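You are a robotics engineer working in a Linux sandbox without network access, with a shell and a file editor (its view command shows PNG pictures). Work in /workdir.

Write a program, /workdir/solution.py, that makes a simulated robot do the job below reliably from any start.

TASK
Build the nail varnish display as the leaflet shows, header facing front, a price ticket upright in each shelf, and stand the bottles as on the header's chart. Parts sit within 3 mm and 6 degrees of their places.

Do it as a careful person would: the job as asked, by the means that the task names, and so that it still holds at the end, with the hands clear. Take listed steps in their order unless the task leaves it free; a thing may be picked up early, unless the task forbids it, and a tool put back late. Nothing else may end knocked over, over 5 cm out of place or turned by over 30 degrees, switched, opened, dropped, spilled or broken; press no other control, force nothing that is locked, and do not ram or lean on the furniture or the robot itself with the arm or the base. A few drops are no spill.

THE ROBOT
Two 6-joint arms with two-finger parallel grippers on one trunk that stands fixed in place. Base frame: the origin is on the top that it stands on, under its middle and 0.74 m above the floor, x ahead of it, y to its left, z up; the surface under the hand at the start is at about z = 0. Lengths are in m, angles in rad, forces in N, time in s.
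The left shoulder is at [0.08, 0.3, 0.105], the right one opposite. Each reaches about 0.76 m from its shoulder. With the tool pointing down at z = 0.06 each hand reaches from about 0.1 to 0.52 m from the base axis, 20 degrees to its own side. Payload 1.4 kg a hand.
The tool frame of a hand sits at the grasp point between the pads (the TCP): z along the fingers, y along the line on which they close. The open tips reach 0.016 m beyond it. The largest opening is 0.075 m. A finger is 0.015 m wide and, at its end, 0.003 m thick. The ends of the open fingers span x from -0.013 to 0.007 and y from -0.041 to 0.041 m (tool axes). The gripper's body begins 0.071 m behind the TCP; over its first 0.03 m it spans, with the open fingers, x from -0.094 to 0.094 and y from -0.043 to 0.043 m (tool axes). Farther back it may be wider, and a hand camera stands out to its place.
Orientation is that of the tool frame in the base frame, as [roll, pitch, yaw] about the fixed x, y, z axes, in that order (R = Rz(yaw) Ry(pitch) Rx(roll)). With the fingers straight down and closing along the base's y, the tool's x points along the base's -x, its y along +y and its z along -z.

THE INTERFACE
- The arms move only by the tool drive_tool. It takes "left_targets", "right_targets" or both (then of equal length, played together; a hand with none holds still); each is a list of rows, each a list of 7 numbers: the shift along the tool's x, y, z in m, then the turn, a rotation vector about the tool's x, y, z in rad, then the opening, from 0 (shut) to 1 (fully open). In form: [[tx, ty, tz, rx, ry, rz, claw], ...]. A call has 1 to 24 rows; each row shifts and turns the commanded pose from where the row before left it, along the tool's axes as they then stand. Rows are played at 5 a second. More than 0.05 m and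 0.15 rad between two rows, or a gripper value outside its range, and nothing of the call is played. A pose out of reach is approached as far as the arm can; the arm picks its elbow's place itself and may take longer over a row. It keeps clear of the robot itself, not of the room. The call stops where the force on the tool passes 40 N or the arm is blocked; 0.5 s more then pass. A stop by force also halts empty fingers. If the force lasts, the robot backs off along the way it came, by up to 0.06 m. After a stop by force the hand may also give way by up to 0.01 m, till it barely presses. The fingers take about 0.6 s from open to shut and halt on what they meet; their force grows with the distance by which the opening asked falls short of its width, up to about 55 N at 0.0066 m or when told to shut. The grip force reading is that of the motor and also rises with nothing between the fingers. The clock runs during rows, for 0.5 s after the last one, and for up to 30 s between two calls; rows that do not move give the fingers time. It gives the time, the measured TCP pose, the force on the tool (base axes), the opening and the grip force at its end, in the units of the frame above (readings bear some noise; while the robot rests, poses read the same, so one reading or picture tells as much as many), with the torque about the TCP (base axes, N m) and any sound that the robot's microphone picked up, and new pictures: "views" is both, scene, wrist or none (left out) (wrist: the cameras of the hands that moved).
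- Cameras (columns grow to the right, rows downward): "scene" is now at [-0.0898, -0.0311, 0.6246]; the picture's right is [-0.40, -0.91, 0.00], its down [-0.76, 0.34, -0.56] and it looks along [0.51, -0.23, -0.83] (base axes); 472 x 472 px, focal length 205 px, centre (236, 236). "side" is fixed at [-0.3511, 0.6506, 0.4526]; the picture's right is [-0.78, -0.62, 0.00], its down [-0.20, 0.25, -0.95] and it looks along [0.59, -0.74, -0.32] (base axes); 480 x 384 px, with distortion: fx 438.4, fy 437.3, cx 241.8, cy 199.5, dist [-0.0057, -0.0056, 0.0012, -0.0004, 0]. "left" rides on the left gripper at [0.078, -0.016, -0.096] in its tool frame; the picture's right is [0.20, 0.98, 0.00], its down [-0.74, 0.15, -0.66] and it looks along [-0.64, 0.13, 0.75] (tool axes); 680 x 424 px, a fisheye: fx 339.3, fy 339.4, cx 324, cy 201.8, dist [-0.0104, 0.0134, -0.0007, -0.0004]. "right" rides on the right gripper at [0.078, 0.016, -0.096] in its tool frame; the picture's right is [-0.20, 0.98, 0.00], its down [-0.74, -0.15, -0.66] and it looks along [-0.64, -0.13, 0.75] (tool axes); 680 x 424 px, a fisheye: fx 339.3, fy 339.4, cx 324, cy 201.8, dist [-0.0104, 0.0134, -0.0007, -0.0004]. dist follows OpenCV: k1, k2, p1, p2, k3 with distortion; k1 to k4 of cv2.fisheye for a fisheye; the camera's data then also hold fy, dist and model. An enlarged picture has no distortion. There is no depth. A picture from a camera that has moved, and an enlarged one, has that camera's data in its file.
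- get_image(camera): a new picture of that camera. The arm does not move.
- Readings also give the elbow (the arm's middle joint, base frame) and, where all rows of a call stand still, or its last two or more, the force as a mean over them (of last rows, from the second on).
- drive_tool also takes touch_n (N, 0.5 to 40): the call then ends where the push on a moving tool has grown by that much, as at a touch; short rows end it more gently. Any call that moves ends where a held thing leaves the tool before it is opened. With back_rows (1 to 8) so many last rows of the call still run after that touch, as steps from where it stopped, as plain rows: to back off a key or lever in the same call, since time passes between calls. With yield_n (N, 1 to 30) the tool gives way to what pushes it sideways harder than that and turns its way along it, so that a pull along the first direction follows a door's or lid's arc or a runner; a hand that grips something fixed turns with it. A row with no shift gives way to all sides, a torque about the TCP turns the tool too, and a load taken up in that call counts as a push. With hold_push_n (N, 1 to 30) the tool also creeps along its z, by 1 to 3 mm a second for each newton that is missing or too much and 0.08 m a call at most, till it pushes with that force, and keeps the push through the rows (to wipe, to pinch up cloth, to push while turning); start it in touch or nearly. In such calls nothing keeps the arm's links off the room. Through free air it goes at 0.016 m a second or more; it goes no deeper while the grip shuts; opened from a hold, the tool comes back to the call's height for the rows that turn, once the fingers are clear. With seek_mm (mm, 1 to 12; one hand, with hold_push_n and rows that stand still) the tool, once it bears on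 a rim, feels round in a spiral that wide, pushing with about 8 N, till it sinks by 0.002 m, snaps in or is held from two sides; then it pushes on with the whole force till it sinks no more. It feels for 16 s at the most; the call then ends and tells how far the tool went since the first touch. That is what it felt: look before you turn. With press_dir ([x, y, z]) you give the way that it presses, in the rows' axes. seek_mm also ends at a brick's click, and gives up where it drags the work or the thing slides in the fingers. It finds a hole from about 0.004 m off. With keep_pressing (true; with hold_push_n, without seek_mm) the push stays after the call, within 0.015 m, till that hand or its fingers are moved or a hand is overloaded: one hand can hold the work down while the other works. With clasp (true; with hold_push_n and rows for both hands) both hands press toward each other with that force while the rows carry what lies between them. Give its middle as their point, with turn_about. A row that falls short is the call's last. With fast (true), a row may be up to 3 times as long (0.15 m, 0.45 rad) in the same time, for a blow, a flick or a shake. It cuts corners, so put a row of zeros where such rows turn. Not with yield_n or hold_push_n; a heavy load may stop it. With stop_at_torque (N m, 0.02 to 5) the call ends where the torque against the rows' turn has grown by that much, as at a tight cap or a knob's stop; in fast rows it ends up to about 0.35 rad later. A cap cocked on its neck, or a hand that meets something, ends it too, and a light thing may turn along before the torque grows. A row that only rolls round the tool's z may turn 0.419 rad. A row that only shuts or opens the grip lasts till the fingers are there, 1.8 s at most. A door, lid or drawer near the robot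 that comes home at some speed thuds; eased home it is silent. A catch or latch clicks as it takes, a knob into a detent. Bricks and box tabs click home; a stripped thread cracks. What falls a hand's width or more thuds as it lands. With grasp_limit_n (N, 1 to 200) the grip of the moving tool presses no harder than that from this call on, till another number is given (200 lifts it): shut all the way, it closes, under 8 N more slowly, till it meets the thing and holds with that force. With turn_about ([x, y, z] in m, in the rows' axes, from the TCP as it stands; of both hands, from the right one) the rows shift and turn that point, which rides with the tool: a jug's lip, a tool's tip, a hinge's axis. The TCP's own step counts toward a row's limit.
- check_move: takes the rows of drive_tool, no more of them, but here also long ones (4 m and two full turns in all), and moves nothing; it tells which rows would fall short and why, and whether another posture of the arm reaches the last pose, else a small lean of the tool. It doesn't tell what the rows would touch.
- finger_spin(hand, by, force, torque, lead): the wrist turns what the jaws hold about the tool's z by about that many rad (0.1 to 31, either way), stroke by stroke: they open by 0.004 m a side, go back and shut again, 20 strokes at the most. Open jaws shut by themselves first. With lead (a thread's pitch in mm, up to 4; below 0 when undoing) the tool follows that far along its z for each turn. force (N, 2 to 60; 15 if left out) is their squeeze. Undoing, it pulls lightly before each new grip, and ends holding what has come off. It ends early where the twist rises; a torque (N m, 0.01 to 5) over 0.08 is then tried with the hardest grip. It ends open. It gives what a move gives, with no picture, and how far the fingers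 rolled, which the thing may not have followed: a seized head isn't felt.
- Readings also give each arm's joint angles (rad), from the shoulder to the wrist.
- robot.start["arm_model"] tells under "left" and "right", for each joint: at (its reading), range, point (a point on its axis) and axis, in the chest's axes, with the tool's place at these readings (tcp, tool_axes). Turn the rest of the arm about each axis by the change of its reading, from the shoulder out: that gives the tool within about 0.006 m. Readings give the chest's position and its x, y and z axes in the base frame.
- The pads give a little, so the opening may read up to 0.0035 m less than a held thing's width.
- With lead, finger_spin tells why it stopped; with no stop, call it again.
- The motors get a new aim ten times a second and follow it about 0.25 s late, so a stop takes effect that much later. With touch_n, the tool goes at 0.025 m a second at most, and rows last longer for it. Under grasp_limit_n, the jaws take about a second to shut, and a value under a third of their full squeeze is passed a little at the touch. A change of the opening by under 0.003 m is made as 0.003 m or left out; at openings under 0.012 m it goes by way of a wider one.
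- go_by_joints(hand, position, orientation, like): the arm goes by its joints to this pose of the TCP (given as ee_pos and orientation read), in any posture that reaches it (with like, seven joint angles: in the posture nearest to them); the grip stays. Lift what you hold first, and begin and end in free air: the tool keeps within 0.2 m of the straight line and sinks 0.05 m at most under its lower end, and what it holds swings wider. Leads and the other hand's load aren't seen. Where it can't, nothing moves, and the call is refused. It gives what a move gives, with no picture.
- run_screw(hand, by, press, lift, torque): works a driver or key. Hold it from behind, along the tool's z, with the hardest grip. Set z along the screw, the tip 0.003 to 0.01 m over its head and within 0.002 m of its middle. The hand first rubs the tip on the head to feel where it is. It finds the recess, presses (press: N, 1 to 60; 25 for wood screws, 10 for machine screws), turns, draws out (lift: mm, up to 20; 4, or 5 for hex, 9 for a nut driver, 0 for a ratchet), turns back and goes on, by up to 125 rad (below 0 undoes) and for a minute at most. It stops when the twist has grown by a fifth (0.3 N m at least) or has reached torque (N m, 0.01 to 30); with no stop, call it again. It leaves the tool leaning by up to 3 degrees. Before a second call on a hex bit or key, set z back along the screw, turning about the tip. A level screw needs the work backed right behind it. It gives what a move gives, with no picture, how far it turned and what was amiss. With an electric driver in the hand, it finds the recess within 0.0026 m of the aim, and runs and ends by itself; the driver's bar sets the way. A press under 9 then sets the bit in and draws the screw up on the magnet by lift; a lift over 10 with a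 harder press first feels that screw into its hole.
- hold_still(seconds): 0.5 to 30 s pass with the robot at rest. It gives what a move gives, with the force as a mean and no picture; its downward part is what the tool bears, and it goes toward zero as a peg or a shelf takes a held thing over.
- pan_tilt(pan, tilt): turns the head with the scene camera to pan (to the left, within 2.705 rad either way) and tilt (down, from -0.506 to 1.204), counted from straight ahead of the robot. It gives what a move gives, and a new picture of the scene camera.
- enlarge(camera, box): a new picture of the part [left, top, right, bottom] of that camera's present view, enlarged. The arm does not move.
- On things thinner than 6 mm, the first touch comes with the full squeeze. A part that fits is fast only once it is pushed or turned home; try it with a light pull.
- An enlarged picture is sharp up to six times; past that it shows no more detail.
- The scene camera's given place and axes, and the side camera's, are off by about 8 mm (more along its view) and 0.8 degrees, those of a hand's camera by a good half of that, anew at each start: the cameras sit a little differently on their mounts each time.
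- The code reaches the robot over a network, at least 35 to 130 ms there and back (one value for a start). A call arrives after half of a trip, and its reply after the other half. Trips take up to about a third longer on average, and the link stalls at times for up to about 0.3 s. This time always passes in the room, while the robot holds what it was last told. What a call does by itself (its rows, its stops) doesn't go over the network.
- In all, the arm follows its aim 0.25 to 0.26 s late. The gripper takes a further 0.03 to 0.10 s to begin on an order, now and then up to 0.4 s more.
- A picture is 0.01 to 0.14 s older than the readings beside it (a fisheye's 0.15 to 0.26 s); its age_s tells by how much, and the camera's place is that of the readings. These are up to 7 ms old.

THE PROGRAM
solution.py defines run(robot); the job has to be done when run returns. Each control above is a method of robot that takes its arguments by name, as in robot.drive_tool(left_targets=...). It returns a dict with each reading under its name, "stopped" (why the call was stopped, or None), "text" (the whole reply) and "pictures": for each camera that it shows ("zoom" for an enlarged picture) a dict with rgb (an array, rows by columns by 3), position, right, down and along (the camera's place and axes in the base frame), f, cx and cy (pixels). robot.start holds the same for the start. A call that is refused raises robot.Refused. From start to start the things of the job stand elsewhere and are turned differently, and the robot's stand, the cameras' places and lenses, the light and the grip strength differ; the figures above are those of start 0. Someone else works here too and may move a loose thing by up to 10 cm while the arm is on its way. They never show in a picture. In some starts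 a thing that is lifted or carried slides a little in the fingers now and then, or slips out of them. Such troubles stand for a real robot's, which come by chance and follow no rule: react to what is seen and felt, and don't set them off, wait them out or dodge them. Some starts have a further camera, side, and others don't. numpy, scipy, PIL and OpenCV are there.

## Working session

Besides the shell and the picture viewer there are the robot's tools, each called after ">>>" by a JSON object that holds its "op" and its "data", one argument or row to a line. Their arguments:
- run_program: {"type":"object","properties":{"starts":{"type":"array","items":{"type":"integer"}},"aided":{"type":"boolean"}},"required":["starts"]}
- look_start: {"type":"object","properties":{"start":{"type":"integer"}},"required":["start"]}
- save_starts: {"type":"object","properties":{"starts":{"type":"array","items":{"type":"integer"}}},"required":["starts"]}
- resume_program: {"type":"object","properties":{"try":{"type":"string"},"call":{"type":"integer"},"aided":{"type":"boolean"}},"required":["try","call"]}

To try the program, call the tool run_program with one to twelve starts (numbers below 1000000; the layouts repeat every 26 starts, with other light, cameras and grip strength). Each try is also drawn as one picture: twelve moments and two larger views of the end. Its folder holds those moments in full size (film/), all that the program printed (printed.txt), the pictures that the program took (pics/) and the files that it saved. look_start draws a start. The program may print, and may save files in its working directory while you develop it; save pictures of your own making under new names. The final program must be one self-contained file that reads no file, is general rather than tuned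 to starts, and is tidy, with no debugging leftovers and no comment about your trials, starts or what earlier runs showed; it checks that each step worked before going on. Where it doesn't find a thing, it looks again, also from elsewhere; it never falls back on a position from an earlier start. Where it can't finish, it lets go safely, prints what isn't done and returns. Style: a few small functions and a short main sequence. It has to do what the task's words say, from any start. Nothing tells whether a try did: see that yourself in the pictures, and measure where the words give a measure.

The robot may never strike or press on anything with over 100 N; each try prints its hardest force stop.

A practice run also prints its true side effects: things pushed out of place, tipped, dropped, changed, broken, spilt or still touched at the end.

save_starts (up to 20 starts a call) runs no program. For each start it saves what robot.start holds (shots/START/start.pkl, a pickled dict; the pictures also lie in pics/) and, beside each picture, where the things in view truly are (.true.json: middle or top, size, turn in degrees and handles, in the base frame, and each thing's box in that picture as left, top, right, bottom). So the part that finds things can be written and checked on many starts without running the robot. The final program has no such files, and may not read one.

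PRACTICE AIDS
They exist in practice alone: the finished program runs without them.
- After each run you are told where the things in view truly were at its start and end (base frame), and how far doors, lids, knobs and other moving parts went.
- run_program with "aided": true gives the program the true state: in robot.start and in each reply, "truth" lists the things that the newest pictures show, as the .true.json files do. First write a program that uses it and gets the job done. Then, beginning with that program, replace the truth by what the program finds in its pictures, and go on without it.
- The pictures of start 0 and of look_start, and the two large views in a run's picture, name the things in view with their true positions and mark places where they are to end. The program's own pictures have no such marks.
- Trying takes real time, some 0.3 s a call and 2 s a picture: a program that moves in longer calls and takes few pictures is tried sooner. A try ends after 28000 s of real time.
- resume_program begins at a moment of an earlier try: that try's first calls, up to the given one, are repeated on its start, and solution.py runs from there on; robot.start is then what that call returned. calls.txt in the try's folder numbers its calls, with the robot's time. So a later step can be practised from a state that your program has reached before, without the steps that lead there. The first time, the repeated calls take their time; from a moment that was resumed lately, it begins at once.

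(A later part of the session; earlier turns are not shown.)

```bash
cd /workdir; cat src/6_planner.py
```

```text
# ---------------------------------------------------------------- paths

LEVERS = np.array([.4, .4, .3, .2, .15, .1])  # about how far each joint moves the hand, in m per rad


def clearance(world, arm, joints, gap, boxes, laden=False):
    """The least free space round the arm for each set of joints."""
    centres, radii = arm.balls(joints, gap, laden)
    inner, outer = centres[..., :INNER_BALLS - 5, :], centres[..., INNER_BALLS:, :]
    apart = (outer ** 2).sum(-1)[..., None] + (inner ** 2).sum(-1)[..., None, :] - 2 * outer @ np.swapaxes(inner, -1, -2)
    own = ((np.sqrt(np.maximum(apart, 0)) - radii[:INNER_BALLS - 5]).min(-1) - radii[INNER_BALLS:]).min(-1) - 5 * MM
    centres, radii = centres[..., STAND_BALLS:, :], radii[STAND_BALLS:]
    free = np.minimum(world.room.clearance(arm, centres), centres[..., 2])
    low = centres[..., 2] - radii < (boxes[:, 2] + (abs(boxes[:, 12:]) * boxes[:, 3:6]).sum(1)).max(initial=0) + 50 * MM
    free[low] = np.minimum(free[low], box_distance(centres[low], boxes))
    return np.minimum((free - radii).min(-1), 4 * np.minimum(2 * own, arm.guard_room(joints)))


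def travel_length(a, b):
    return np.linalg.norm((b - a) * LEVERS, axis=-1)


def between(a, b, step):
    return np.linspace(a, b, int(travel_length(a, b) / step) + 2)


def step_out(arm, joints, aim, room):
    """Of some steps from these joints, one that gains free space and, after that, leads toward the aim."""
    tool, size = arm.tool_at(joints), RANDOM.uniform(.02, .12)
    steps = np.vstack([arm.solve(np.array([raised(tool, size), backed(tool, size)])),
                       joints + size * unit(RANDOM.normal([0, -.5, 0, 0, 0, 0], 1, (14, 6))) / LEVERS])
    gains = np.minimum(room(steps), .06) - .15 * travel_length(steps, aim) - (arm.leeway(steps) < DEG)
    return steps[np.argmax(gains + RANDOM.normal(0, 4 * MM, len(steps)))]


def way_out(arm, joints, room):
    """Joints a little above or behind these, where a straight way leads to more free space."""
    tool, sizes = arm.tool_at(joints), np.linspace(0, .05, 6)[:, None]
    tools = np.concatenate([raised(tool, sizes), backed(tool, sizes)])
    ways = np.linspace(joints, np.vstack([joints, arm.solve_leaning(tools, tools[:, :3, 3], 12 * DEG)]), 9)
    rooms = room(ways)
    passable = (rooms.min(0) > min(rooms[0, 0] - 2 * MM, 10 * MM)) & (arm.leeway(ways).min(0) >= min(DEG, arm.leeway(joints)) - 1e-6)
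    return ways[-1, np.argmax(np.minimum(rooms[-1], 30 * MM) - travel_length(joints, ways[-1]) / 10 + passable)]


def route(world, arm, goal):
    """Corners of a way through joint space that keeps its distance from everything, as far as its ends allow."""
    def room(joints):
        return clearance(world, arm, joints, max(arm.gap, arm.opening), boxes, True)

    def joined(a, b):
        path = between(a, b, .5 * margin)
        needed = np.minimum(margin, (spare + travel_length(path[:, None], ends) * margin / .12).min(1))
        return ((arm.leeway(path) > min(0, arm.leeway(ends).min() - DEG)).all()
                and all((room(path[k::4]) > needed[k::4]).all() for k in (1, 3, 0, 2) if k < len(path)))

    def shortened(chain):
        cut = next(k for k in range(len(chain) - 1, 0, -1) if k == 1 or joined(chain[0], chain[k]))
        return chain[:1] + (shortened(chain[cut:]) if cut < len(chain) - 1 else chain[-1:])

    boxes = world.boxes(arm.load)
    ends = np.array([way_out(arm, end, room) for end in (arm.aimed, goal)])
    spare = room(ends) - 2 * MM
    for margin in np.array([25, 18, 12, 8, 5]) * MM * (1 if arm.calibrated else 2.5):
        trees = [[[end]] for end in ends]  # chains of corners, grown from both ends
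        for turn in range(100):
            own, other = trees[turn % 2], trees[1 - turn % 2]
            chain = own[int(len(own) * np.sqrt(RANDOM.random()))]
            if turn:
                chain = chain + [step_out(arm, chain[-1], other[-1][-1], room)]
                if not joined(*chain[-2:]):
                    continue
                own.append(chain)
            for link in sorted(other, key=lambda link: travel_length(link[-1], chain[-1]))[:2] + other[-1:]:
                if joined(chain[-1], link[-1]):
                    return [arm.aimed, *shortened((chain + link[::-1])[::-1 if turn % 2 else 1]), goal]
    raise Trouble(f'no free way for the {arm.name} arm')


def travel(world, arm, goal):
    """Takes the arm to these joints: briskly in the open, slowly and without friction where it is tight."""
    for other in world.arms:
        if other is not arm and goal is not PARKED and abs(other.aimed - PARKED).max() > 12 * DEG:
            travel(world, other, PARKED)
    corners = route(world, arm, goal)
    path = np.vstack([between(a, b, 4 * MM)[:-1] for a, b in zip(corners, corners[1:])] + [goal])
    room = clearance(world, arm, path, max(arm.gap, arm.opening), world.boxes(arm.load), True)
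    room = ndimage.minimum_filter1d(room, 9)
    tools = arm.tool_at(path)
    steps = abs(np.array([offset(a, b) for a, b in zip(tools, tools[1:])]))
    pace = np.clip(room[1:] / (50 * MM), .12, 1)
    rows = np.maximum(np.linalg.norm(steps[:, :3], axis=1) / .04, np.linalg.norm(steps[:, 3:], axis=1) / .125) / pace
    rows = np.r_[0, np.cumsum(np.maximum(rows, abs(np.diff(path, axis=0)).max(1) / .15))]
    picks = np.interp(np.linspace(0, rows[-1], int(rows[-1]) + 2)[1:], rows, np.arange(len(path)))
    arm.glide(np.array([np.interp(picks, np.arange(len(path)), joint) for joint in path.T]).T,
              1. * (room[picks.astype(int)] < 18 * MM))


def viewpoints(world, arm, points, reach, subject=None):
    """Joints from which the hand's camera looks at the points from about that far, and how good each view is."""
    count, boxes = 4000, world.boxes(arm.load)
    tools = pointing(np.zeros(3), *(RANDOM.uniform(*limits, count) * DEG for limits in ((-180, 180), (-20, 70), (-45, 45))))
    sight = RANDOM.normal([-.42, 0, .9], [.06, .12, 0], (count, 3)) * reach * RANDOM.uniform(.85, 1.25, (count, 1))
    tools[:, :3, 3] = points.mean(0) - (tools[:, :3, :3] @ (LENS + sight)[..., None])[..., 0]
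    joints, eyes = arm.solve(tools), (tools @ np.r_[LENS, 1])[:, :3]
    steep = unit(eyes - points.mean(0))[:, 2]
    chosen = np.flatnonzero((arm.leeway(joints) > 8 * DEG) & (steep > .42) & (tools[:, 2, 3] > .1))[:400]
    chosen = chosen[clearance(world, arm, joints[chosen], arm.gap, boxes, True) > (30 if arm.calibrated else 65) * MM][:80]
    boxes, (centres, radii), scores = world.boxes(arm.load, subject), arm.balls(joints[chosen], arm.gap), .3 * steep[chosen]
    for k, eye in enumerate(eyes[chosen]):
        scores[k] -= (behind_boxes(eye, points, boxes, 0) | behind_balls(eye, points, np.c_[centres[k], radii], 5 * MM)).mean()
        scores[k] += min(.5, breadth(eye, subject.kind, subject.pose)) if subject else 0
    return joints[chosen], scores - .3 * abs(travel_length(joints[chosen], arm.joints) - .15)


# ---------------------------------------------------------------- grasps

CLEARING = 10  # the cost of putting a thing aside; a comfortable move costs about 1
EASY_SITE = 22
SWEEP = 22 * MM  # the room that the base needs beside its way
HARDEST_STEPS = [('header', 0), ('ticket', 0), ('side', 0), ('side', 1), ('bottle', 0), ('bottle', 2), ('ticket', 2), ('shelf', 2),
                 ('shelf', 0), ('bottle', 6), ('bottle', 8)]


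def pinches(pads, headings, tilts, width, slack, cost=0):
    """Rows of pad point, heading, tilt, the part's width there, the fingers' opening and a cost."""
    return [(*np.multiply(pad, MM), heading * DEG, tilt * DEG, width * MM, (width + 2 * slack) * MM, cost)
            for pad in pads for heading in headings for tilt in tilts]


class Grasps:
    """The ways to hold a kind of part, and the turns that it may take at either end of a move.

    The part meets its seat's rim at the height rim and is clear of it at hover; it comes down from shy in front of it.
    The hand comes and goes over the length back.
    """

    def __init__(self, kind, rows, rim, hover, back, shy=0, leans=(0,), play=0, yaws=(0,)):
        rows, shape = np.array(rows), SHAPES[kind]
        tools = backed(pointing(rows[:, :3], rows[:, 3], rows[:, 4]), 8 * MM)
        hand = np.vstack([hand_balls(1), hand_balls(-1)])
        fits = ((box_distance(apply(tools, hand[:, :3]), shape.boxes) > hand[:, 3] + 2 * MM).all(1)
                & (box_distance(apply(backed(tools, back * MM), FINGER_BALLS[:, :3]), shape.boxes) > FINGER_BALLS[:, 3] + 4 * MM).all(1))
        middle = np.average(shape.boxes[:, :2], 0, shape.boxes[:, 3:6].prod(1))
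        costs = rows[:, 7] + np.linalg.norm(rows[:, :2] - middle, axis=1) / .08 + .3 * rows[:, 4] ** 2
        self.tools, self.widths, self.openings, self.costs = tools[fits], rows[fits, 5], rows[fits, 6], costs[fits]
        self.leans, yaws = grid(leans, yaws).T[..., None] * DEG
        pivot = Z * (0 if len(shape.holder) else rows[:, 2].max())
        self.turns, self.play = frame(turn=Z * yaws) @ frame(pivot, X * self.leans) @ frame(-pivot), play * DEG
        self.rim, self.hover, self.back, self.shy = np.array([rim, hover, back, shy]) * MM

    def open_to(self, arm):
        """For an arm with a load, only the grasp that it has."""
        grasps = copy.copy(self)
        if arm.load:
            grasps.tools, grasps.widths, grasps.openings, grasps.costs = (np.array([value]) for value in (inv(arm.hold), *arm.pinch, 0))
        return grasps


GRASPS = {
    'base': Grasps('base', pinches(grid((-70, 70), (-25, 0, 25), [17]), (90, -90), (0, 15, 30), 14.4, 10), 0, 12, 35),
    'side': Grasps('side', pinches([(0, -5, 36), (0, 22, 56), (0, 45, 64)], (90, -90), range(-20, 70, 10), 5, 10), 18, 30, 45),
    'shelf': Grasps('shelf', pinches(grid((-40, -20, 0, 20, 40), [0], [12]), (0, 180), (-10, 0, 10), 43, 7)
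                    + pinches(grid((-60, -40, -20, 0, 20, 40, 60), [0], [15]), (0, 180), (-25, 20, 30, 40), 43, 7, .1)
                    + pinches([(0, 6, 19)], (90, -90), (15, 25, 35, 42), 58, 7, 2), 11, 23, 28, 8, (-12, -6, 0, 6, 12)),
    'header': Grasps('header', pinches(grid((-68, -45, -22, 0, 22, 45, 68), [0], (45, 70, 95, 115)), (0, 180),
                                       range(-30, 110, 10), 3, 10), 20, 38, 56, 0, (-6, -3, 0, 3, 6), 3),
    'ticket': Grasps('ticket', pinches(grid((-10, 0, 10), [0], [26]), (0, 180), range(-30, 60, 15), 2, 8.5)
                     + pinches([(0, 0, 26)], (90, -90), (0, 15, 30, 42), 50, 6, 3), 10, 22, 28, 0,
                     (-9, -4, 0, 4, 9), 9, (0, 180)),
    'bottle': Grasps('bottle', pinches([(0, 0, 52)], [0], (-15, 0, 15, 25, 35, 42, 48), 14.4, 8)
                     + pinches([(0, 0, 58)], [0], (-50, -43, -36, -28, 55, 62), 14.4, 8, 1)
                     + pinches([(0, 0, 26)], [0], (-39, -32), 24, 6, 8), 10, 22, 32, 0,
                     (-15, 0, 15), 0, range(0, 360, 15))}


def approach(arm, kind, tools):
    """Joints before a grasp."""
    tools = backed(tools, GRASPS[kind].back)
    return arm.solve_leaning(tools, (tools @ [0, 0, 16 * MM, 1])[..., :3], 16 * DEG)


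def lifted(arm, kind, poses, tools):
    """Joints with the part just picked up. It may lean as it rises."""
    height = GRASPS[kind].hover if len(SHAPES[kind].holder) else 12 * MM
    return arm.solve_leaning(raised(tools, height), poses[..., :3, 3] + Z * height, 10 * DEG)


def stations(arm, kind, poses, tools, placing):
    """Joints at a grasp, before it, and with the part above its place."""
    above = arm.solve(raised(tools, GRASPS[kind].hover)) if placing else lifted(arm, kind, poses, tools)
    return np.stack([arm.solve(tools), approach(arm, kind, tools), above])


def options(world, arm, kind, pose, placing, fixed, movable=NO_BOXES, wanted=True):
    """For each grasp of a part at this pose, its lowest cost and the turn of the part for that."""
    grasps, caution = GRASPS[kind].open_to(arm), 1 / (1 + world.setbacks)
    tools = (pose @ grasps.turns)[:, None] @ grasps.tools
    able = (arm.leeway(arm.solve(tools)) > 2 * DEG * caution) & wanted & ~(placing & (abs(grasps.leans) > grasps.play))
    costs = np.full(able.shape, np.inf)
    if able.any():
        joints, gaps = stations(arm, kind, pose, tools[able], placing), np.broadcast_to(grasps.openings, able.shape)[able]
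        leeway, room = arm.leeway(joints).min(0), clearance(world, arm, joints, gaps, fixed).min(0)
        spare = clearance(world, arm, joints, gaps, movable).min(0) if len(movable) else room
        tight = np.where(spare > np.minimum(room, 3 * MM) - 1e-6, 3 * MM / np.maximum(np.minimum(room, spare), MM), CLEARING)
        costs[able] = np.where((room > 1.5 * MM * caution) & (leeway > 2 * DEG * caution), tight + 3 * DEG / leeway, np.inf)
    costs += (grasps.leans / (6 * DEG)) ** 2 + grasps.costs / 2
    return costs.min(0), grasps.turns[costs.argmin(0)]


def covered(kind, poses, things, margin):
    """Those of the things that a part at these poses would come too close to."""
    balls = SHAPES[kind].balls
    return [thing for thing in things if (box_distance(apply(poses, balls[:, :3]), thing.boxes) < balls[:, 3] + margin).any()]


def slide(start, target):
    """Poses of the base as it is drawn over the table to the target, and turned toward the end of the way."""
    shares = np.linspace(0, 1, 13)[:, None]
    places = start[:3, 3] + np.minimum(1, 1.4 * shares) * (target - start)[:3, 3]
    return frame(places, Z * (yaw_of(start) + shares ** 1.6 * offset(start, target)[5]))


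class Move:
    """One arm's way to take a thing from a start to a target with one grasp; the cost is infinite where there is none."""

    def __init__(self, world, arm, thing, start, target):
        self.arm, self.thing, self.start, self.target, self.seat = arm, thing, start, target, None
        movable, grasps = world.movable(thing), GRASPS[thing.kind].open_to(arm)
        boxes = world.boxes(thing, *movable), boxes_of_all(movable)
        costs, ends = options(world, arm, thing.kind, target, True, *boxes)
        picking, starts = (0, ends) if arm.load else options(world, arm, thing.kind, start, False, *boxes, costs < np.inf)
        costs += picking + RANDOM.uniform(0, .4 * min(world.setbacks, 5), len(costs))
        for pose in slide(start, target)[2:-1:2] if thing is world.base else []:
            costs += options(world, arm, 'base', pose, True, boxes[0], NO_BOXES, costs < np.inf)[0] / 5
        best = costs.argmin()
        self.cost = costs[best] + .5 * (abs(arm.aimed - PARKED).max() < 12 * DEG)
        self.grasp, self.opening, self.width = grasps.tools[best], grasps.openings[best], grasps.widths[best]
        self.first_turn, self.last_turn = starts[best], ends[best]

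    def blockers(self, world):
        """The things to put aside first."""
        kind, movable = self.thing.kind, world.movable(self.thing)
        way = slide(self.start, self.target) if kind == 'base' else np.array([self.start @ self.first_turn, self.target @ self.last_turn])
        centres, radii = self.arm.balls(stations(self.arm, kind, way, way @ self.grasp, False), self.opening)
        return (covered(kind, way[1:], movable, (SWEEP if kind == 'base' else 10 * MM))
                + [thing for thing in movable if (box_distance(centres, thing.boxes) < radii + 1.5 * MM).any()])


def best_move(world, things, target, start=None):
    arms = [arm for arm in world.arms if arm.load] or world.ready_arms
    moves = [Move(world, arm, thing, thing.pose if start is None else start, target) for arm in arms for thing in things]
    return min(moves, key=lambda move: move.cost)


def floor_room(world, kind, poses, boxes):
    """How far a part at each of these poses is from the boxes and from the room."""
    balls = SHAPES[kind].balls[::len(SHAPES[kind].balls) // 100 + 1]
    centres = apply(poses, balls[:, :3])
    return (np.min([box_distance(centres, boxes)] + [world.room.clearance(arm, centres) for arm in world.arms], 0) - balls[:, 3]).min(1)


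def free_spots(world, kind, boxes, margin, count):
    """Random poses on the table that keep this far from the boxes and from the room."""
    poses = frame(RANDOM.uniform((.12, -.5, 0), (.5, .45, 0), (count, 3)), Z * RANDOM.uniform(-np.pi, np.pi, (count, 1)))
    return poses[floor_room(world, kind, poses, boxes) > margin]


def relay(world, thing, target=None):
    """The best move to a free spot of the table from which the thing can go on to the target, or to a seat."""
    plate, target = SHAPES['base'].boxes[:1], world.site @ SEATS[thing.kind][1] if target is None else target
    boxes, found = np.vstack([world.boxes(thing), *(placed(plate, pose) for pose in slide(world.base.pose, world.site))]), []
    for spot in np.vstack([free_spots(world, thing.kind, boxes, margin, 800)[:100] for margin in (40 * MM, SWEEP + 3 * MM)]):
        if distance(spot, thing.pose) > .06 or abs(offset(spot, thing.pose)[5]) > .5 and thing.kind != 'bottle':
            move = best_move(world, [thing], spot)
            if move.cost < np.inf:
                found.append((move.cost + min(best_move(world, [thing], target, spot).cost, 3 * CLEARING), move))
        if sum(cost < 1.5 * CLEARING for cost, _ in found) > 5:
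            break
    if not found:
        raise Trouble(f'no way to move the {thing.kind}')
    return min(found, key=lambda pair: pair[0])[1]


def unblocked(world, move):
    """This move, or one that takes something out of its way."""
    for _ in range(3):
        for blocker in move.blockers(world)[:1]:
            move = relay(world, blocker)
    return move


def next_move(world, things, target, seat=None):
    """The move of one of the things to the target, or else a move that prepares it."""
    move = best_move(world, things, target)
    move.seat = seat
    if move.cost == np.inf and things[0] not in world.movable():
        raise Trouble(f'the {things[0].kind} cannot be brought to its place')
    return unblocked(world, move if move.cost < np.inf else relay(world, things[RANDOM.integers(len(things))], target))


def obstacles(world, site, kind, number):
    """What cannot be put aside when this step is due, if the display is built at this site."""
    before = STEPS[:STEPS.index((kind, number))]
    gone = [thing for other in {'base', kind, *dict(before)} for thing in world.of(other)]
    built = [placed(SHAPES[other].boxes, site @ SEATS[other][n]) for other, n in before]
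    return np.vstack([world.boxes(*gone, *world.movable()), placed(SHAPES['base'].boxes, site), *built])


def pick_costs(world, thing, fixed, wanted=(True, True)):
    """The cost of taking a thing, for each arm and grasp."""
    return np.array([options(world, arm, thing.kind, thing.pose, False, fixed, NO_BOXES, some)[0]
                     for arm, some in zip(world.ready_arms, wanted)])


def hemmed_in(world):
    """The loose things that will be much harder to take once the display stands beside them."""
    now = world.boxes(*world.movable())
    return [thing for thing in world.movable() if pick_costs(world, thing, now).min() + 3
            < pick_costs(world, thing, obstacles(world, world.site, thing.kind, 2)).min()]


def site_cost(world, site, picking, limit):
    """How awkward the job would be with the base at this site; the counting ends at the limit."""
    total = 0
    for kind, number in HARDEST_STEPS:
        fixed = obstacles(world, site, kind, number)
        placing = np.array([options(world, arm, kind, site @ SEATS[kind][number], True, fixed)[0] for arm in world.ready_arms])
        if kind in ('shelf', 'bottle'):
            costs = [min((picking[thing] + placing).min(), picking[thing].min() + placing.min() + 2) for thing in world.loose(kind)]
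        else:
            costs = [(pick_costs(world, thing, fixed, picking[thing] + placing < np.inf) + placing).min() for thing in world.loose(kind)]
            costs += 2 * np.maximum(np.array(costs) - 2.5, 0)  # these parts cannot be put aside for a better grasp
        total += min(np.mean(costs), 5 * CLEARING)
        if total > limit:
            break
    return total


def choose_site(world):
    """Where to build: where the base stands, unless the arms can work much better where it can be drawn to."""
    base, movable = world.base, world.movable()
    picking = {thing: pick_costs(world, thing, world.boxes(thing, *movable)) for thing in world.things}
    best, lowest, fixed, efforts = base.pose, site_cost(world, base.pose, picking, np.inf), world.boxes(base, *movable), []
    for site in free_spots(world, 'base', fixed, SWEEP, 6000) if lowest > EASY_SITE else []:
        way = slide(base.pose, site)
        room = floor_room(world, 'base', way, fixed)
        if (room > np.minimum(SWEEP, room[0] + np.arange(-1, 12) * 2 * MM)).all():
            effort = 4 + 2 * len(covered('base', way, movable, SWEEP)) + 15 * distance(site, base.pose) + abs(offset(base.pose, site)[5])
            efforts.append((effort, site))
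    for effort, site in sorted(efforts, key=lambda pair: pair[0])[:500]:
        cost = effort + site_cost(world, site, picking, lowest - effort)
        if cost < lowest and best_move(world, [base], site).cost < np.inf:
            best, lowest = site, cost
    return best
```

```bash
cd /workdir; cat src/7_skills.py src/8_job.py; cat dev.py
```

```text
# ---------------------------------------------------------------- handling

HOSTS = {'shelf': 'side', 'header': 'side', 'ticket': 'shelf', 'bottle': 'shelf'}
PRESSED = -3 * MM  # the level to which a part is pushed into its seat
WIGGLE = np.array([np.sqrt(np.sin(t)) * np.array([5 * MM * np.cos(4 * t), 5 * MM * np.sin(4 * t), 0, 0, 0, DEG * np.sin(3 * t)])
                   for t in np.linspace(0, 3.14, 20)])


def grab(world, move):
    """Looks at the thing from just before the grasp, and closes the fingers on it; gives the tool's pose there."""
    arm, thing = move.arm, move.thing
    arm.grip(move.opening)
    travel(world, arm, approach(arm, thing.kind, move.start @ move.first_turn @ move.grasp))
    neighbours = [other for other in world.movable(thing) if distance(other.pose, thing.pose) < .1]
    thing.vagueness = np.inf
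    thing.sure = world.look(arm, [thing] + neighbours)[1][thing].quality > GOOD_FIT
    goal, change = thing.pose @ move.first_turn @ move.grasp, offset(move.start, thing.pose)
    if not thing.sure or np.linalg.norm(change[:3]) > 10 * MM or np.linalg.norm(change[3:]) > 5 * DEG or arm.leeway(arm.solve(goal)) < 0:
        raise Trouble(f'the {thing.kind} is not where it was')
    arm.settle(arm.tool_at(approach(arm, thing.kind, backed(goal, -4 * MM))), 2.5 * MM)
    free_bias = arm.bias
    arm.settle(goal, 3.5 * MM)
    if distance(arm.tool, goal) < 5 * MM:
        arm.grip(0, 8 if thing.kind == 'ticket' and move.width > 10 * MM else 200)
    if not arm.holds(move.width) or arm.gap > move.width + 3 * MM:
        arm.bias = free_bias
        release(arm, move)
        raise Trouble(f'the fingers missed the {thing.kind}')
    return goal


def pick(world, move):
    """Takes a thing and lifts it clear of its holder."""
    arm, thing, goal = move.arm, move.thing, grab(world, move)
    world.holders, thing.racked, thing.seat = np.vstack([world.holders, thing.holder]), False, None
    arm.load, arm.hold, arm.pinch = thing, inv(move.grasp), (move.width, move.opening)
    arm.glide(arm.line(4 * MM, arm.tool_at(lifted(arm, thing.kind, thing.pose, goal))))
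    sight(world, move)


def drag(world, move):
    """The base is too heavy to hang from one rail, so that rail is only eased up, and the base is drawn over the table."""
    arm, base = move.arm, world.base
    grab(world, move)
    tools = slide(base.pose, move.target) @ move.grasp
    try:
        arm.glide(arm.line(6 * MM, *raised(tools, 20 * MM), raised(tools[-1], 5 * MM)), 0)
    finally:
        world.shift_display(arm.tool @ inv(move.grasp))
        arm.glide([arm.solve(base.pose @ move.grasp)] * 3, 0)
        release(arm, move)
    base.sure, world.site = False, None
    world.look(arm, [])


def sight(world, move):
    """Looks at the load and at the parts that form its seat; gives where the load has to go."""
    arm, thing = move.arm, move.thing
    hosts = [host for host in world.of(HOSTS.get(thing.kind)) if host.seat is not None and move.seat is not None
             and (host.kind == 'side' or abs(SEATS['shelf'][host.seat][1, 3] - SEATS[thing.kind][move.seat][1, 3]) < 20 * MM)]
    fits = world.look(arm, hosts)[1]
    if fits[thing].quality < GOOD_FIT and not arm.holds(move.width):
        lose(world, arm)
    if move.seat is None:
        return move.target
    seat = world.seat(thing.kind, move.seat)
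    if fits[world.base].quality < LOST_FIT and fits[world.base].seen > .2:
        world.base.sure = False
        raise Trouble('the display is not where it was')
    shifts = [offset(seat, host.pose @ inv(SEATS[host.kind][host.seat]) @ SEATS[thing.kind][move.seat])
              for host in hosts if fits[host].quality > GOOD_FIT and fits[host].seen > .15]
    return seat @ twist(np.mean(shifts or [np.zeros(6)], 0) * [1, 1, 1, 0, 0, 1])


def lose(world, arm):
    thing, arm.load = arm.load, None
    world.remove(thing)
    raise Trouble(f'the {thing.kind} has left the fingers')


def slanted(way):
    """A ticket goes in with the corner on one side ahead; it drops level when it is let go."""
    return frame(X * way * 21.6 * MM, Y * way * 8 * DEG) @ frame(-X * way * 22.6 * MM)


def lower(world, move, way, swing):
    """Feels the load down into its seat; gives how high it stays. Where it is held up it is wiggled, or else aimed anew."""
    def tool(level, wiggle=0):
        return target @ frame(Z * level) @ twist(aside + wiggle) @ turn @ inv(arm.hold)

    def miss():
        return offset(target, arm.tool @ arm.hold @ inv(turn))

    arm, rim, turn, target = move.arm, GRASPS[move.thing.kind].rim, slanted(way) @ move.last_turn, sight(world, move)
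    top, lifting, aside, misses = rim + 4 * MM, True, np.zeros(6), 0
    while top > PRESSED and misses < 5:
        goal = max(min(top, rim) - 8 * MM, PRESSED)
        arm.glide(arm.line(2 * MM, *map(tool, [top] * lifting + [goal] * 3), swing=swing * int(top > rim)))
        landing, enough = miss(), max(goal, -MM) + 3.2 * MM
        probe(arm, goal, miss(), aside, way)
        if landing[2] > enough:
            target = sight(world, move)
            probe(arm, goal, miss(), aside, way)
            if not way or landing[2] < rim - 4 * MM:
                arm.glide(arm.solve(tool(landing[2], WIGGLE)) - 6 * MM * arm.give())
        top, lifting = goal, bool(min(landing[2], miss()[2]) > enough)
        if lifting:
            top, misses = max(landing[2], rim * (landing[2] > rim - 10 * MM)) + 5 * MM, misses + 1
            aside[:2] = np.clip(aside[:2] - landing[:2] / 2 + RANDOM.normal(0, .15 * MM * misses, 2), -3 * MM, 3 * MM)
    return miss()[2]


def astray(thing, target):
    """How far, at the most, the foot of a thing is from where it would be at the target."""
    balls = SHAPES[thing.kind].balls
    foot = balls[balls[:, 2] < balls[:, 2].min() + MM, :3]
    return np.linalg.norm(apply(thing.pose, foot) - apply(target, foot), axis=1).max()


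def place(world, move):
    """Brings the load to its target and lets go once it is seen to be in."""
    arm, thing, grasps = move.arm, move.thing, GRASPS[move.thing.kind]

    def tool(level, way):
        return target @ frame(Z * level - Y * grasps.shy) @ slanted(way) @ move.last_turn @ inv(arm.hold)

    def ease(way):
        joints = arm.solve(np.array([tool(0, way), tool(grasps.hover, way)]))
        return min(arm.leeway(joints).min() / 5, clearance(world, arm, joints, arm.gap, world.boxes(thing)).min())

    target, fitted = move.target, move.seat is not None or len(SHAPES[thing.kind].holder)
    way = max((-1, 1), key=ease) if thing.kind == 'ticket' else 0
    travel(world, arm, arm.solve(tool(grasps.hover, way)))
    swing = max((-1, 1), key=lambda side: clearance(world, arm, arm.aimed + side * SWING[0], arm.gap, world.boxes(thing), True))
    for _ in range(4):
        target = sight(world, move)
        if arm.leeway(arm.solve(tool(grasps.hover, way))) < -.5 * DEG:
            raise Trouble(f'the {thing.kind} has slid too far in the fingers')
        arm.settle(tool(grasps.hover, way), (1.5 if fitted else 3) * MM, swing)
        if lower(world, move, way, swing) < (4 if fitted else 8) * MM:
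            target = sight(world, move)
            if astray(thing, target @ slanted(way) @ move.last_turn) < 5 * MM or not fitted:
                break
        arm.glide(arm.line(3 * MM, raised(arm.tool, 8 * MM), tool(grasps.hover, way)))
    else:
        raise Trouble(f'the {thing.kind} does not go in')
    arm.glide([arm.joints] * 2, 0)
    release(arm, move)
    thing.seat, thing.vagueness, thing.pose = move.seat, np.inf, thing.pose if move.seat is None else target
    fit = world.look(arm, [thing])[1][thing]
    thing.sure = fit.quality > LOST_FIT or fit.seen < .15


def release(arm, move):
    arm.load = None
    arm.grip(move.opening)
    arm.glide(arm.line(5 * MM, arm.tool_at(approach(arm, move.thing.kind, arm.tool))))


def let_go(arm):
    """Lowers a load that cannot be placed until it rests on something, and opens the fingers."""
    if arm.load:
        with suppress(Trouble):
            arm.play(arm.line(8 * MM, raised(arm.tool, -arm.load.pose[2, 3] - 20 * MM)), touch_n=12)
        arm.load = None
        arm.grip(arm.pinch[1])


def next_try(world, move, home, tries):
    """For the load as it now lies in the fingers: a move to its target, or else back home, or else to a free spot."""
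    for target, seat in [(move.target, move.seat)] * (tries < 2) + [(home, None)] * (tries < 4):
        retry = best_move(world, [move.thing], target if seat is None else world.seat(move.thing.kind, seat))
        retry.seat = seat
        if retry.cost < CLEARING:
            return retry
    return relay(world, move.thing) if move.thing in world.movable() else retry


def carry(world, move):
    """Makes a move, and sees to it that the hand ends empty."""
    arm, home = move.arm, move.thing.levelled
    for tries in range(7):
        try:
            if arm.load is None:
                pick(world, move)
            if tries or arm.leeway(arm.solve(raised(move.target, GRASPS[move.thing.kind].hover) @ move.last_turn @ inv(arm.hold))) < DEG:
                move = next_try(world, move, home, tries)
            return place(world, move)
        except Trouble:
            if arm.load is None:
                raise
            move.seat, seat = None, move.seat
            sight(world, move)
            move.seat = seat
    raise Trouble(f'the {move.thing.kind} cannot be put down')


# ---------------------------------------------------------------- the job

def fold(arm):
    """Lifts an arm from where it starts and folds it away."""
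    start = arm.aimed
    lifted = start + np.array([0, -15, 10, 5, 0, 0]) * DEG
    corners = [start, lifted, np.r_[start[0], PARKED[1:]], PARKED]
    arm.glide(np.vstack([between(a, b, 22 * MM)[1:] for a, b in zip(corners, corners[1:])]), 0)


def calibrate(world, arm):
    """Has an arm look at the base from many sides. An arm that gets too few good views is not used."""
    visited, target, good = [PARKED], apply(world.base.pose, grid((-.06, .06), (-.06, .06), [.03])), 0
    for reach in (.33, .33, .3, .25, .25, .3, .22, .22, .36, .4, .44, .48, .5):
        joints, scores = viewpoints(world, arm, target, reach)
        if len(joints) and good < 8:
            visited.append(joints[np.argmax(scores + .5 * np.linalg.norm(joints[:, None] - visited, axis=-1).min(1))])
            with suppress(Trouble):
                travel(world, arm, visited[-1])
                good += world.look(arm)[1][world.base].quality > GOOD_FIT
            arm.calibrated = good > 3


def inspect(world, points, subject=None):
    """Looks at the points from the best place that a hand can get to, if there is any."""
    views = [(score - .6 * reach, arm, joints) for arm in world.ready_arms for reach in (.22, .3, .42)
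             for joints, score in zip(*viewpoints(world, arm, points, reach, subject))]
    for _, arm, joints in sorted(views, key=lambda view: -view[0])[:45:15]:
        with suppress(Trouble):
            travel(world, arm, joints)
            return world.look(arm)[0]


def search(world, unsearched):
    """Looks at the likeliest of the places that the scene camera left open; gives those that remain."""
    fellows = boxes_of_all(thing for thing in world.things if thing.kind in world.missing() and thing.seat is None)
    promise = 1 / (.03 + box_distance(unsearched, fellows if len(fellows) else world.boxes()))
    near = np.linalg.norm(unsearched[:, None] - unsearched, axis=-1) < .07
    patch = near[np.argmax(np.sqrt(near.sum(1)) * promise)]
    view = inspect(world, unsearched[patch] + Z * .01)
    seen = patch & view.sees(unsearched + Z * .01, world.boxes()) if view else patch
    return unsearched[~(seen if seen.sum() > 3 else patch)]


def confirm(world, thing):
    """Looks at a doubtful find, or at the header's chart. What three looks do not confirm is forgotten."""
    if thing.sure and thing.kind == 'header':
        inspect(world, apply(thing.pose, CHART - Y * 2 * MM))
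    else:
        inspect(world, apply(thing.pose, SHAPES[thing.kind].balls[:, :3]), thing)
    thing.inspections = 0 if thing.sure else thing.inspections + 1
    if thing.inspections > 2 and thing is not world.base:
        world.remove(thing)


def take_stock(world):
    """Looks round until every part is known, and has been seen from two sides."""
    unsearched = []
    for _ in range(25):
        if world.doubtful():
            confirm(world, world.doubtful()[0])
        elif world.missing():
            unsearched = search(world, unsearched if len(unsearched) else world.room.hiding_places(world.boxes()))
    world.align_scene()
    world.map_room()


def park(world):
    for arm in world.arms:
        if abs(arm.aimed - PARKED).max() > 3 * DEG:
            travel(world, arm, PARKED)


def refresh(world):
    """Looks the table over anew if anything has gone from where it was."""
    if world.missing() or not all(thing.sure for thing in world.things if thing.seat is None):
        park(world)
        world.survey()
        world.base.sure = True
    if world.missing() or world.doubtful():
        take_stock(world)
    if world.missing() or world.doubtful():
        raise Trouble('not found: ' + ', '.join(world.missing() + [thing.kind for thing in world.doubtful()]))


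def persist(world, step, *details):
    """Repeats a step until it tells that there is nothing left to do, and bears a few setbacks."""
    world.setbacks = 0
    for _ in range(16):
        try:
            refresh(world)
            if step(world, *details):
                return
        except Trouble:
            world.setbacks += 1
            if world.setbacks > 6 or any(arm.load for arm in world.arms):
                raise
    raise Trouble('no headway')


def set_up_base(world):
    """Draws the base to where the arms can build on it, and makes room round it."""
    if world.site is None:
        world.site = choose_site(world)
    if distance(world.base.pose, world.site) > 5 * MM or abs(offset(world.base.pose, world.site)[5]) > 3 * DEG:
        move = next_move(world, [world.base], world.site)
        return (drag if move.thing is world.base else carry)(world, move)
    for thing in hemmed_in(world):
        return carry(world, unblocked(world, relay(world, thing)))
    return True


def fill_seat(world, kind, number):
    thing = world.seated(kind, number)
    if thing and astray(thing, world.seat(kind, number)) < 6 * MM:
        return True
    if thing:
        thing.seat = None
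    world.site = world.base.pose
    things = [thing] if thing else [world.bottle_seats()[number]] if kind == 'bottle' else world.loose(kind)
    carry(world, next_move(world, things, world.seat(kind, number), number))


def get_ready(world):
    """Folds the arms away, surveys the table, calibrates the arms on the base, and finds the other parts."""
    for arm in world.arms:
        fold(arm)
    world.survey()
    for pan in (-.2, -.6, .2):
        if not world.of('base'):
            world.robot.pan_tilt(pan=pan, tilt=1.)
            world.survey()
    if not world.of('base'):
        raise Trouble('not found: base')
    for arm in world.arms[::-1]:
        calibrate(world, arm)
        world.map_room()
    take_stock(world)


def withdraw(world):
    """Empties the hands and folds the arms away, as far as that can be done safely."""
    for arm in world.arms:
        with suppress(Trouble):
            let_go(arm)
    with suppress(Trouble):
        if world.room:
            park(world)


def run(robot):
    world = World(robot)
    try:
        get_ready(world)
        persist(world, set_up_base)
        for kind, number in STEPS:
            persist(world, fill_seat, kind, number)
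    except (Trouble, robot.Refused) as trouble:
        print('Stopped:', trouble)
    withdraw(world)
    if world.empty_seats():
        print('Not done:', ', '.join(f'{kind} {number + 1}' for kind, number in world.empty_seats()))
"""dev hooks: log.txt, overlays in looks/, checkpoints"""
from dbg import *
import re
SEEN=set();T0=time.time();S=dict(calls=0,t=0,n=0,truth=None)
def log(*a): print('%4.0f %4.0f c%d'%(time.time()-T0,S['t'],S['calls']),*a,file=open('log.txt','a'))
class Rob:
    def __init__(s,r): s.r=r;s.start=r.start;s.Refused=r.Refused
    def __getattr__(s,n):
        def f(**k):
            S['calls']+=1;d=getattr(s.r,n)(**k);S['t']=d.get('time_s',S['t'])
            if d.get('truth'): S['truth']=d['truth']
            if d.get('stopped'): log('STOPPED',d['stopped'])
            for l in d['text'].splitlines():
                key=re.sub(r'[-0-9.]+','',l)[:25]
                if 'sound' in l.lower() or 'heard' in l.lower() or 'short' in l.lower() or key not in SEEN and S['n']>2 and not l.startswith(('left','right','time','chest','head')): log('TEXT',l[:200])
                SEEN.add(key)
            S['last']=d
            if S['t']>S.setdefault('t0',S['t'])+3300: raise RuntimeError('dev time cap')
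            return d
        return f
def overlay(w,view,fits,name):
    im=bgr(view)
    for t,f in fits.items():
        if f.seen>0:
            draw(view,t.kind,f.pose,im,w.boxes(t),(0,255,0) if f.quality>GOOD_FIT else (0,0,255))
    os.makedirs('looks',exist_ok=True);cv2.imwrite('looks/'+name+'.jpg',im)
_look=World.look
def look(w,arm,*a,**k):
    before=list(w.things);pre=dict(things=[(t.kind,t.pose,t.seat) for t in w.things],hold=arm.hold,tool=arm.tool)
    view,fits=_look(w,arm,*a,**k);S['n']+=1;name='%03d'%S['n']
    overlay(w,view,fits,name)
    pickle.dump(dict(rgb=cv2.imencode('.png',S['last']['pictures']['zoom']['rgb'])[1],pose=view.pose,focal=view.focal,centre=view.centre,balls=view.balls,pre=pre,fits=[(t.kind,f.pose,f.quality,t.seat,t is arm.load) for t,f in fits.items()],boxes=[w.boxes(t) for t in fits],truth=S['truth'],tool=arm.tool),open('looks/'+name+'.pkl','wb'))
    log('look',name,arm.name,' '.join('%s%s:%.2f/%.2f'%(t.kind[:2],'*' if t is arm.load else '' if t.seat is None else t.seat,f.quality,f.seen) for t,f in fits.items() if f.seen>.05 and (len(fits)<6 or f.quality<GOOD_FIT and f.seen>.3 or t.kind=='base')),'LOST '+' '.join(t.kind for t in before if t not in w.things) if len(w.things)<len(before) else '')
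    return view,fits
World.look=look
_survey=World.survey
def survey(w):
    _survey(w);v=w.room.view;im=bgr(v)
    for t in w.things: draw(v,t.kind,t.pose,im,w.boxes(t))
    S['n']+=1;os.makedirs('looks',exist_ok=True);cv2.imwrite('looks/%03ds.jpg'%S['n'],im);log('survey missing',w.missing())
World.survey=survey
def compare(w,truth):
    out=[]
    for t in truth:
        k=kind_of(t['name']);P=true_pose(t);c=w.of(k)
        if c:
            b=min(c,key=lambda x:distance(x.pose,P));d=(b.pose[:3,3]-P[:3,3])/MM;out.append('%s(%.0f,%.0f)'%(k[:2],d[0],d[1]))
    log('err',' '.join(out))
core.print=lambda *a: log('PRINT',*a)
def hook(name,after=None,before=None,owner=core):
    f=getattr(owner,name)
    def g(*a,**k):
        t=time.time()
        if before: before(*a,**k)
        try: r=f(*a,**k)
        except Trouble as e:
            if not getattr(e,'said',0): e.said=1;log('TROUBLE in',name,e)
            raise
        if time.time()-t>15 and name in('route','next_move','choose_site'): log(name,'took %.0f'%(time.time()-t))
        if after: after(r,*a,**k)
        return r
    setattr(owner,name,g)
    if owner is core: globals()[name]=g
for n in ('route','grab','pick','drag','sight','refresh','carry'): hook(n)
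def say_move(m,w,*a): log('MOVE',m.thing.kind,m.seat,m.arm.name,'%.1f'%m.cost,pp(m.start),'->',pp(m.target),'pad(%.0f %.0f %.0f) w%.0f tilt %.0f'%(*(m.grasp@[0,0,.008,1])[:3]/MM,m.width/MM,np.arccos(-m.grasp[2,2])/DEG*np.sign(m.grasp[2,0]*-1)))
hook('next_move');hook('unblocked',say_move)
hook('lower',lambda r,*d: log('  lower %.1f'%(r/MM),'calls',S['calls']-S['c0']),lambda *a: S.update(c0=S['calls']))
hook('place',lambda r,w,m: log('  placed',fmt(offset((w.seat(m.thing.kind,m.seat) if m.seat is not None else m.target@m.last_turn),m.thing.pose))),lambda w,m: log('  gap %.1f hold'%(m.arm.gap/MM),fmt(offset(np.eye(4),m.grasp@m.arm.hold))))
hook('choose_site',lambda r,w: log('SITE',pp(r)))
hook('take_stock',lambda r,w: (compare(w,S['truth0']),log('scene error',fmt(offset(np.eye(4),w.scene_error)))))
hook('settle',lambda r,a,goal,*x: log('  settle',S['calls']-S['c1'],fmt(offset(goal,a.tool)),'bias',np.round(a.bias/DEG,1)) if distance(goal,a.tool)>3.5*MM else 0,lambda *a: S.update(c1=S['calls']),Arm)
class Enough(BaseException): pass
def checkpoint(w,count=1):
    save_world(w,'w%d.pkl'%S['calls']);log('CHECKPOINT');S['steps']=S.get('steps',999)-count
    if S['steps']<0: raise Enough
_play=Arm.play
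def play(a,path,**k):
    try: _play(a,path,**k)
    finally:
        f=lambda x: ' '.join('%.2f'%v for v in x)
        print(S['calls'],a.name,len(path),'|',f(path[-1]/DEG),'|',f((a.joints-path[-1])/DEG),'|',f(a.bias/DEG),'|',f(a.force),'| %.1f %d'%(a.gap/MM,a.load is not None),file=open('joints.txt','a'))
Arm.play=play
hook('persist',None,lambda w,step,*d: checkpoint(w,step is core.fill_seat) if step is not core.fill_seat or not w.seated(*d) else 0)
def begin(robot):
    r=Rob(robot);S['truth0']=robot.start.get('truth',[])
    if 'arm_model' in robot.start and robot.start['time_s']<.1: return World(r),True
    for l in open('/workdir/resume.txt').read().splitlines():
        name,steps=l.split();w=pickle.load(open('/workdir/'+name,'rb'))
        if all(np.linalg.norm(a.reading[:3,3]-robot.start[a.name+'_ee_pos'])<.02 for a in w.arms): break
    else: raise RuntimeError('no checkpoint matches')
    S['steps']=int(steps);S['calls']=int(name.split('/w')[-1][:-4]);log('RESUME',name);w=load_world('/workdir/'+name,r)
    for a in w.arms: a.read(robot.start)
    return w,False
def dev_run(robot):
    import traceback
    w,fresh=begin(robot);S['w']=w
    if not fresh: core.get_ready=lambda w: setattr(w,'site',w.base.pose if any(t.seat is not None for t in w.things) else None)
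    try: exec(compile(SRC,'run','exec'),vars(core),dict(world=w,robot=w.robot))
    except Exception: log('CRASH',traceback.format_exc()[-1500:])
    except Enough: return
    S['steps']=999;checkpoint(w)
import inspect as _i,textwrap
SRC=textwrap.dedent(''.join(l for l in _i.getsourcelines(core.run)[0][1:] if 'World(' not in l))
def probe(arm,goal,landing,aside,way):
    log('   peck goal %.0f'%(goal/MM),fmt(landing),'aside',np.round(aside[:2]/MM,1),'way',way)
core.probe=probe
```

```bash
cd /workdir; grep -n -v "peck" runs/041_start211/log.txt | sed -n '/MOVE header/,$p' | cut -c1-200 | head -70; echo; grep -n -v "peck" runs/041_start229/log.txt | sed -n '/MOVE header/,$p' | cut -c1-200 | head -50
```

```text
118:1041  676 c392 MOVE header 0 right 4.4 (527 291 6 y-113) -> (422 101 90 y-102) pad(68 0 115) w3 tilt 80
119:1051  696 c403 look 063 right he:0.72/0.63 
120:1055  704 c409   settle 6 6.6 -1.2 -0.5 0.2 0.8 0.4 bias [ 0.2  0.3 -0.6  0.3  0.   0.3]
121:1067  722 c421 TROUBLE in grab the fingers missed the header
122:1067  722 c421 MOVE header 0 right 5.3 (525 291 6 y-114) -> (422 101 90 y-102) pad(45 0 115) w3 tilt 80
123:1073  731 c428 look 064 right he:0.79/0.75 
124:1088  748 c438   settle 6 -2.1 -2.9 -8.9 -0.1 2.3 1.2 bias [ 1.3  1.5 -0.4 -1.5 -1.5  0.1]
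125:1092  754 c442 TROUBLE in grab the fingers missed the header
126:1092  754 c442 TROUBLE in next_move the header cannot be brought to its place
127:1092  754 c442 TROUBLE in next_move the header cannot be brought to its place
128:1092  754 c442 TROUBLE in next_move the header cannot be brought to its place
129:1093  754 c442 TROUBLE in next_move the header cannot be brought to its place
130:1093  754 c442 MOVE header 0 right 5.3 (532 289 6 y-117) -> (422 101 90 y-102) pad(45 0 115) w3 tilt 80
131:1096  759 c447 look 065 right he:0.06/0.77 
132:1096  759 c447 TROUBLE in grab the header is not where it was
133:1096  759 c447 PRINT Stopped: the header is not where it was
134:1101  768 c451 PRINT Not done: header 1, ticket 1, ticket 2, ticket 3, bottle 1, bottle 2, bottle 3, bottle 4, bottle 5, bottle 6, bottle 7, bottle 8, bottle 9
135:1101  768 c451 CHECKPOINT

122:1016  696 c415 MOVE header 0 right 2.1 (548 -5 5 y-87) -> (438 -218 90 y-141) pad(68 0 95) w3 tilt 60
123:1021  704 c420 look 062 right he:0.66/0.80 
124:1025  714 c426   settle 6 4.5 4.5 2.0 -0.2 -0.0 0.3 bias [ 0.2  1.5 -1.5  1.5  0.6 -0.4]
125:1033  725 c432   settle 6 11.2 6.8 5.4 -0.6 0.5 1.4 bias [ 0.4  1.5 -1.5  1.5 -0.  -0.1]
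126:1037  731 c436 TROUBLE in grab the fingers missed the header
127:1037  731 c436 MOVE header 0 right 2.2 (548 -6 7 y-87) -> (438 -218 90 y-141) pad(68 0 70) w3 tilt 60
128:1041  736 c441 look 063 right he:0.61/0.86 
129:1041  736 c441 TROUBLE in grab the header is not where it was
130:1041  736 c441 MOVE header 0 right 1.9 (546 7 7 y-87) -> (438 -218 90 y-141) pad(45 0 115) w3 tilt 80
131:1046  744 c448 look 064 right he:0.58/0.77 
132:1051  755 c454   settle 6 12.2 3.5 1.6 -0.1 -0.0 0.1 bias [ 0.3  1.5 -1.5  1.5 -0.1 -1. ]
133:1057  767 c460   settle 6 13.0 0.8 3.1 0.0 0.4 0.9 bias [ 0.3  0.5 -1.5  1.5  0.  -0.5]
134:1060  773 c464 TROUBLE in grab the fingers missed the header
135:1060  773 c464 MOVE header 0 right 2.6 (545 13 6 y-86) -> (438 -218 90 y-141) pad(68 0 45) w3 tilt 60
136:1066  783 c471 look 065 right he:0.61/0.85 
137:1071  793 c477   settle 6 10.5 6.2 6.0 -0.4 0.2 0.9 bias [ 0.3  1.5 -1.5  1.5 -0.2 -0.5]
138:1077  804 c483   settle 6 9.4 7.0 4.9 -0.7 0.1 0.9 bias [ 0.1  1.5 -1.5  1.5 -0.2 -0.4]
139:1080  810 c487 TROUBLE in grab the fingers missed the header
140:1080  810 c487 MOVE header 0 right 2.7 (545 16 7 y-87) -> (438 -218 90 y-141) pad(68 0 70) w3 tilt 70
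141:1085  817 c492 look 066 right he:0.56/0.70 
142:1085  817 c492 TROUBLE in grab the header is not where it was
143:1085  817 c492 MOVE header 0 right 1.9 (542 18 6 y-88) -> (438 -218 90 y-141) pad(0 0 115) w3 tilt 50
144:1090  824 c497 look 067 right he:0.71/0.71 
145:1090  824 c497 TROUBLE in grab the header is not where it was
146:1090  824 c497 MOVE header 0 right 1.8 (545 31 7 y-89) -> (438 -218 90 y-141) pad(0 0 115) w3 tilt 50
147:1095  830 c502 look 068 right he:0.75/0.73 
148:1100  840 c508   settle 6 12.7 7.5 7.2 -0.9 0.8 1.0 bias [-0.   1.5 -1.5  1.5  0.3 -0.3]
149:1106  851 c514   settle 6 6.4 4.1 1.6 -0.1 0.3 0.3 bias [ 0.1  1.5 -1.5  1.5  0.1 -0.3]
150:1109  857 c518 TROUBLE in grab the fingers missed the header
151:1109  857 c518 PRINT Stopped: the fingers missed the header
152:1112  862 c520 PRINT Not done: header 1, ticket 1, ticket 2, ticket 3, bottle 1, bottle 2, bottle 3, bottle 4, bottle 5, bottle 6, bottle 7, bottle 8, bottle 9
153:1112  862 c520 CHECKPOINT
```

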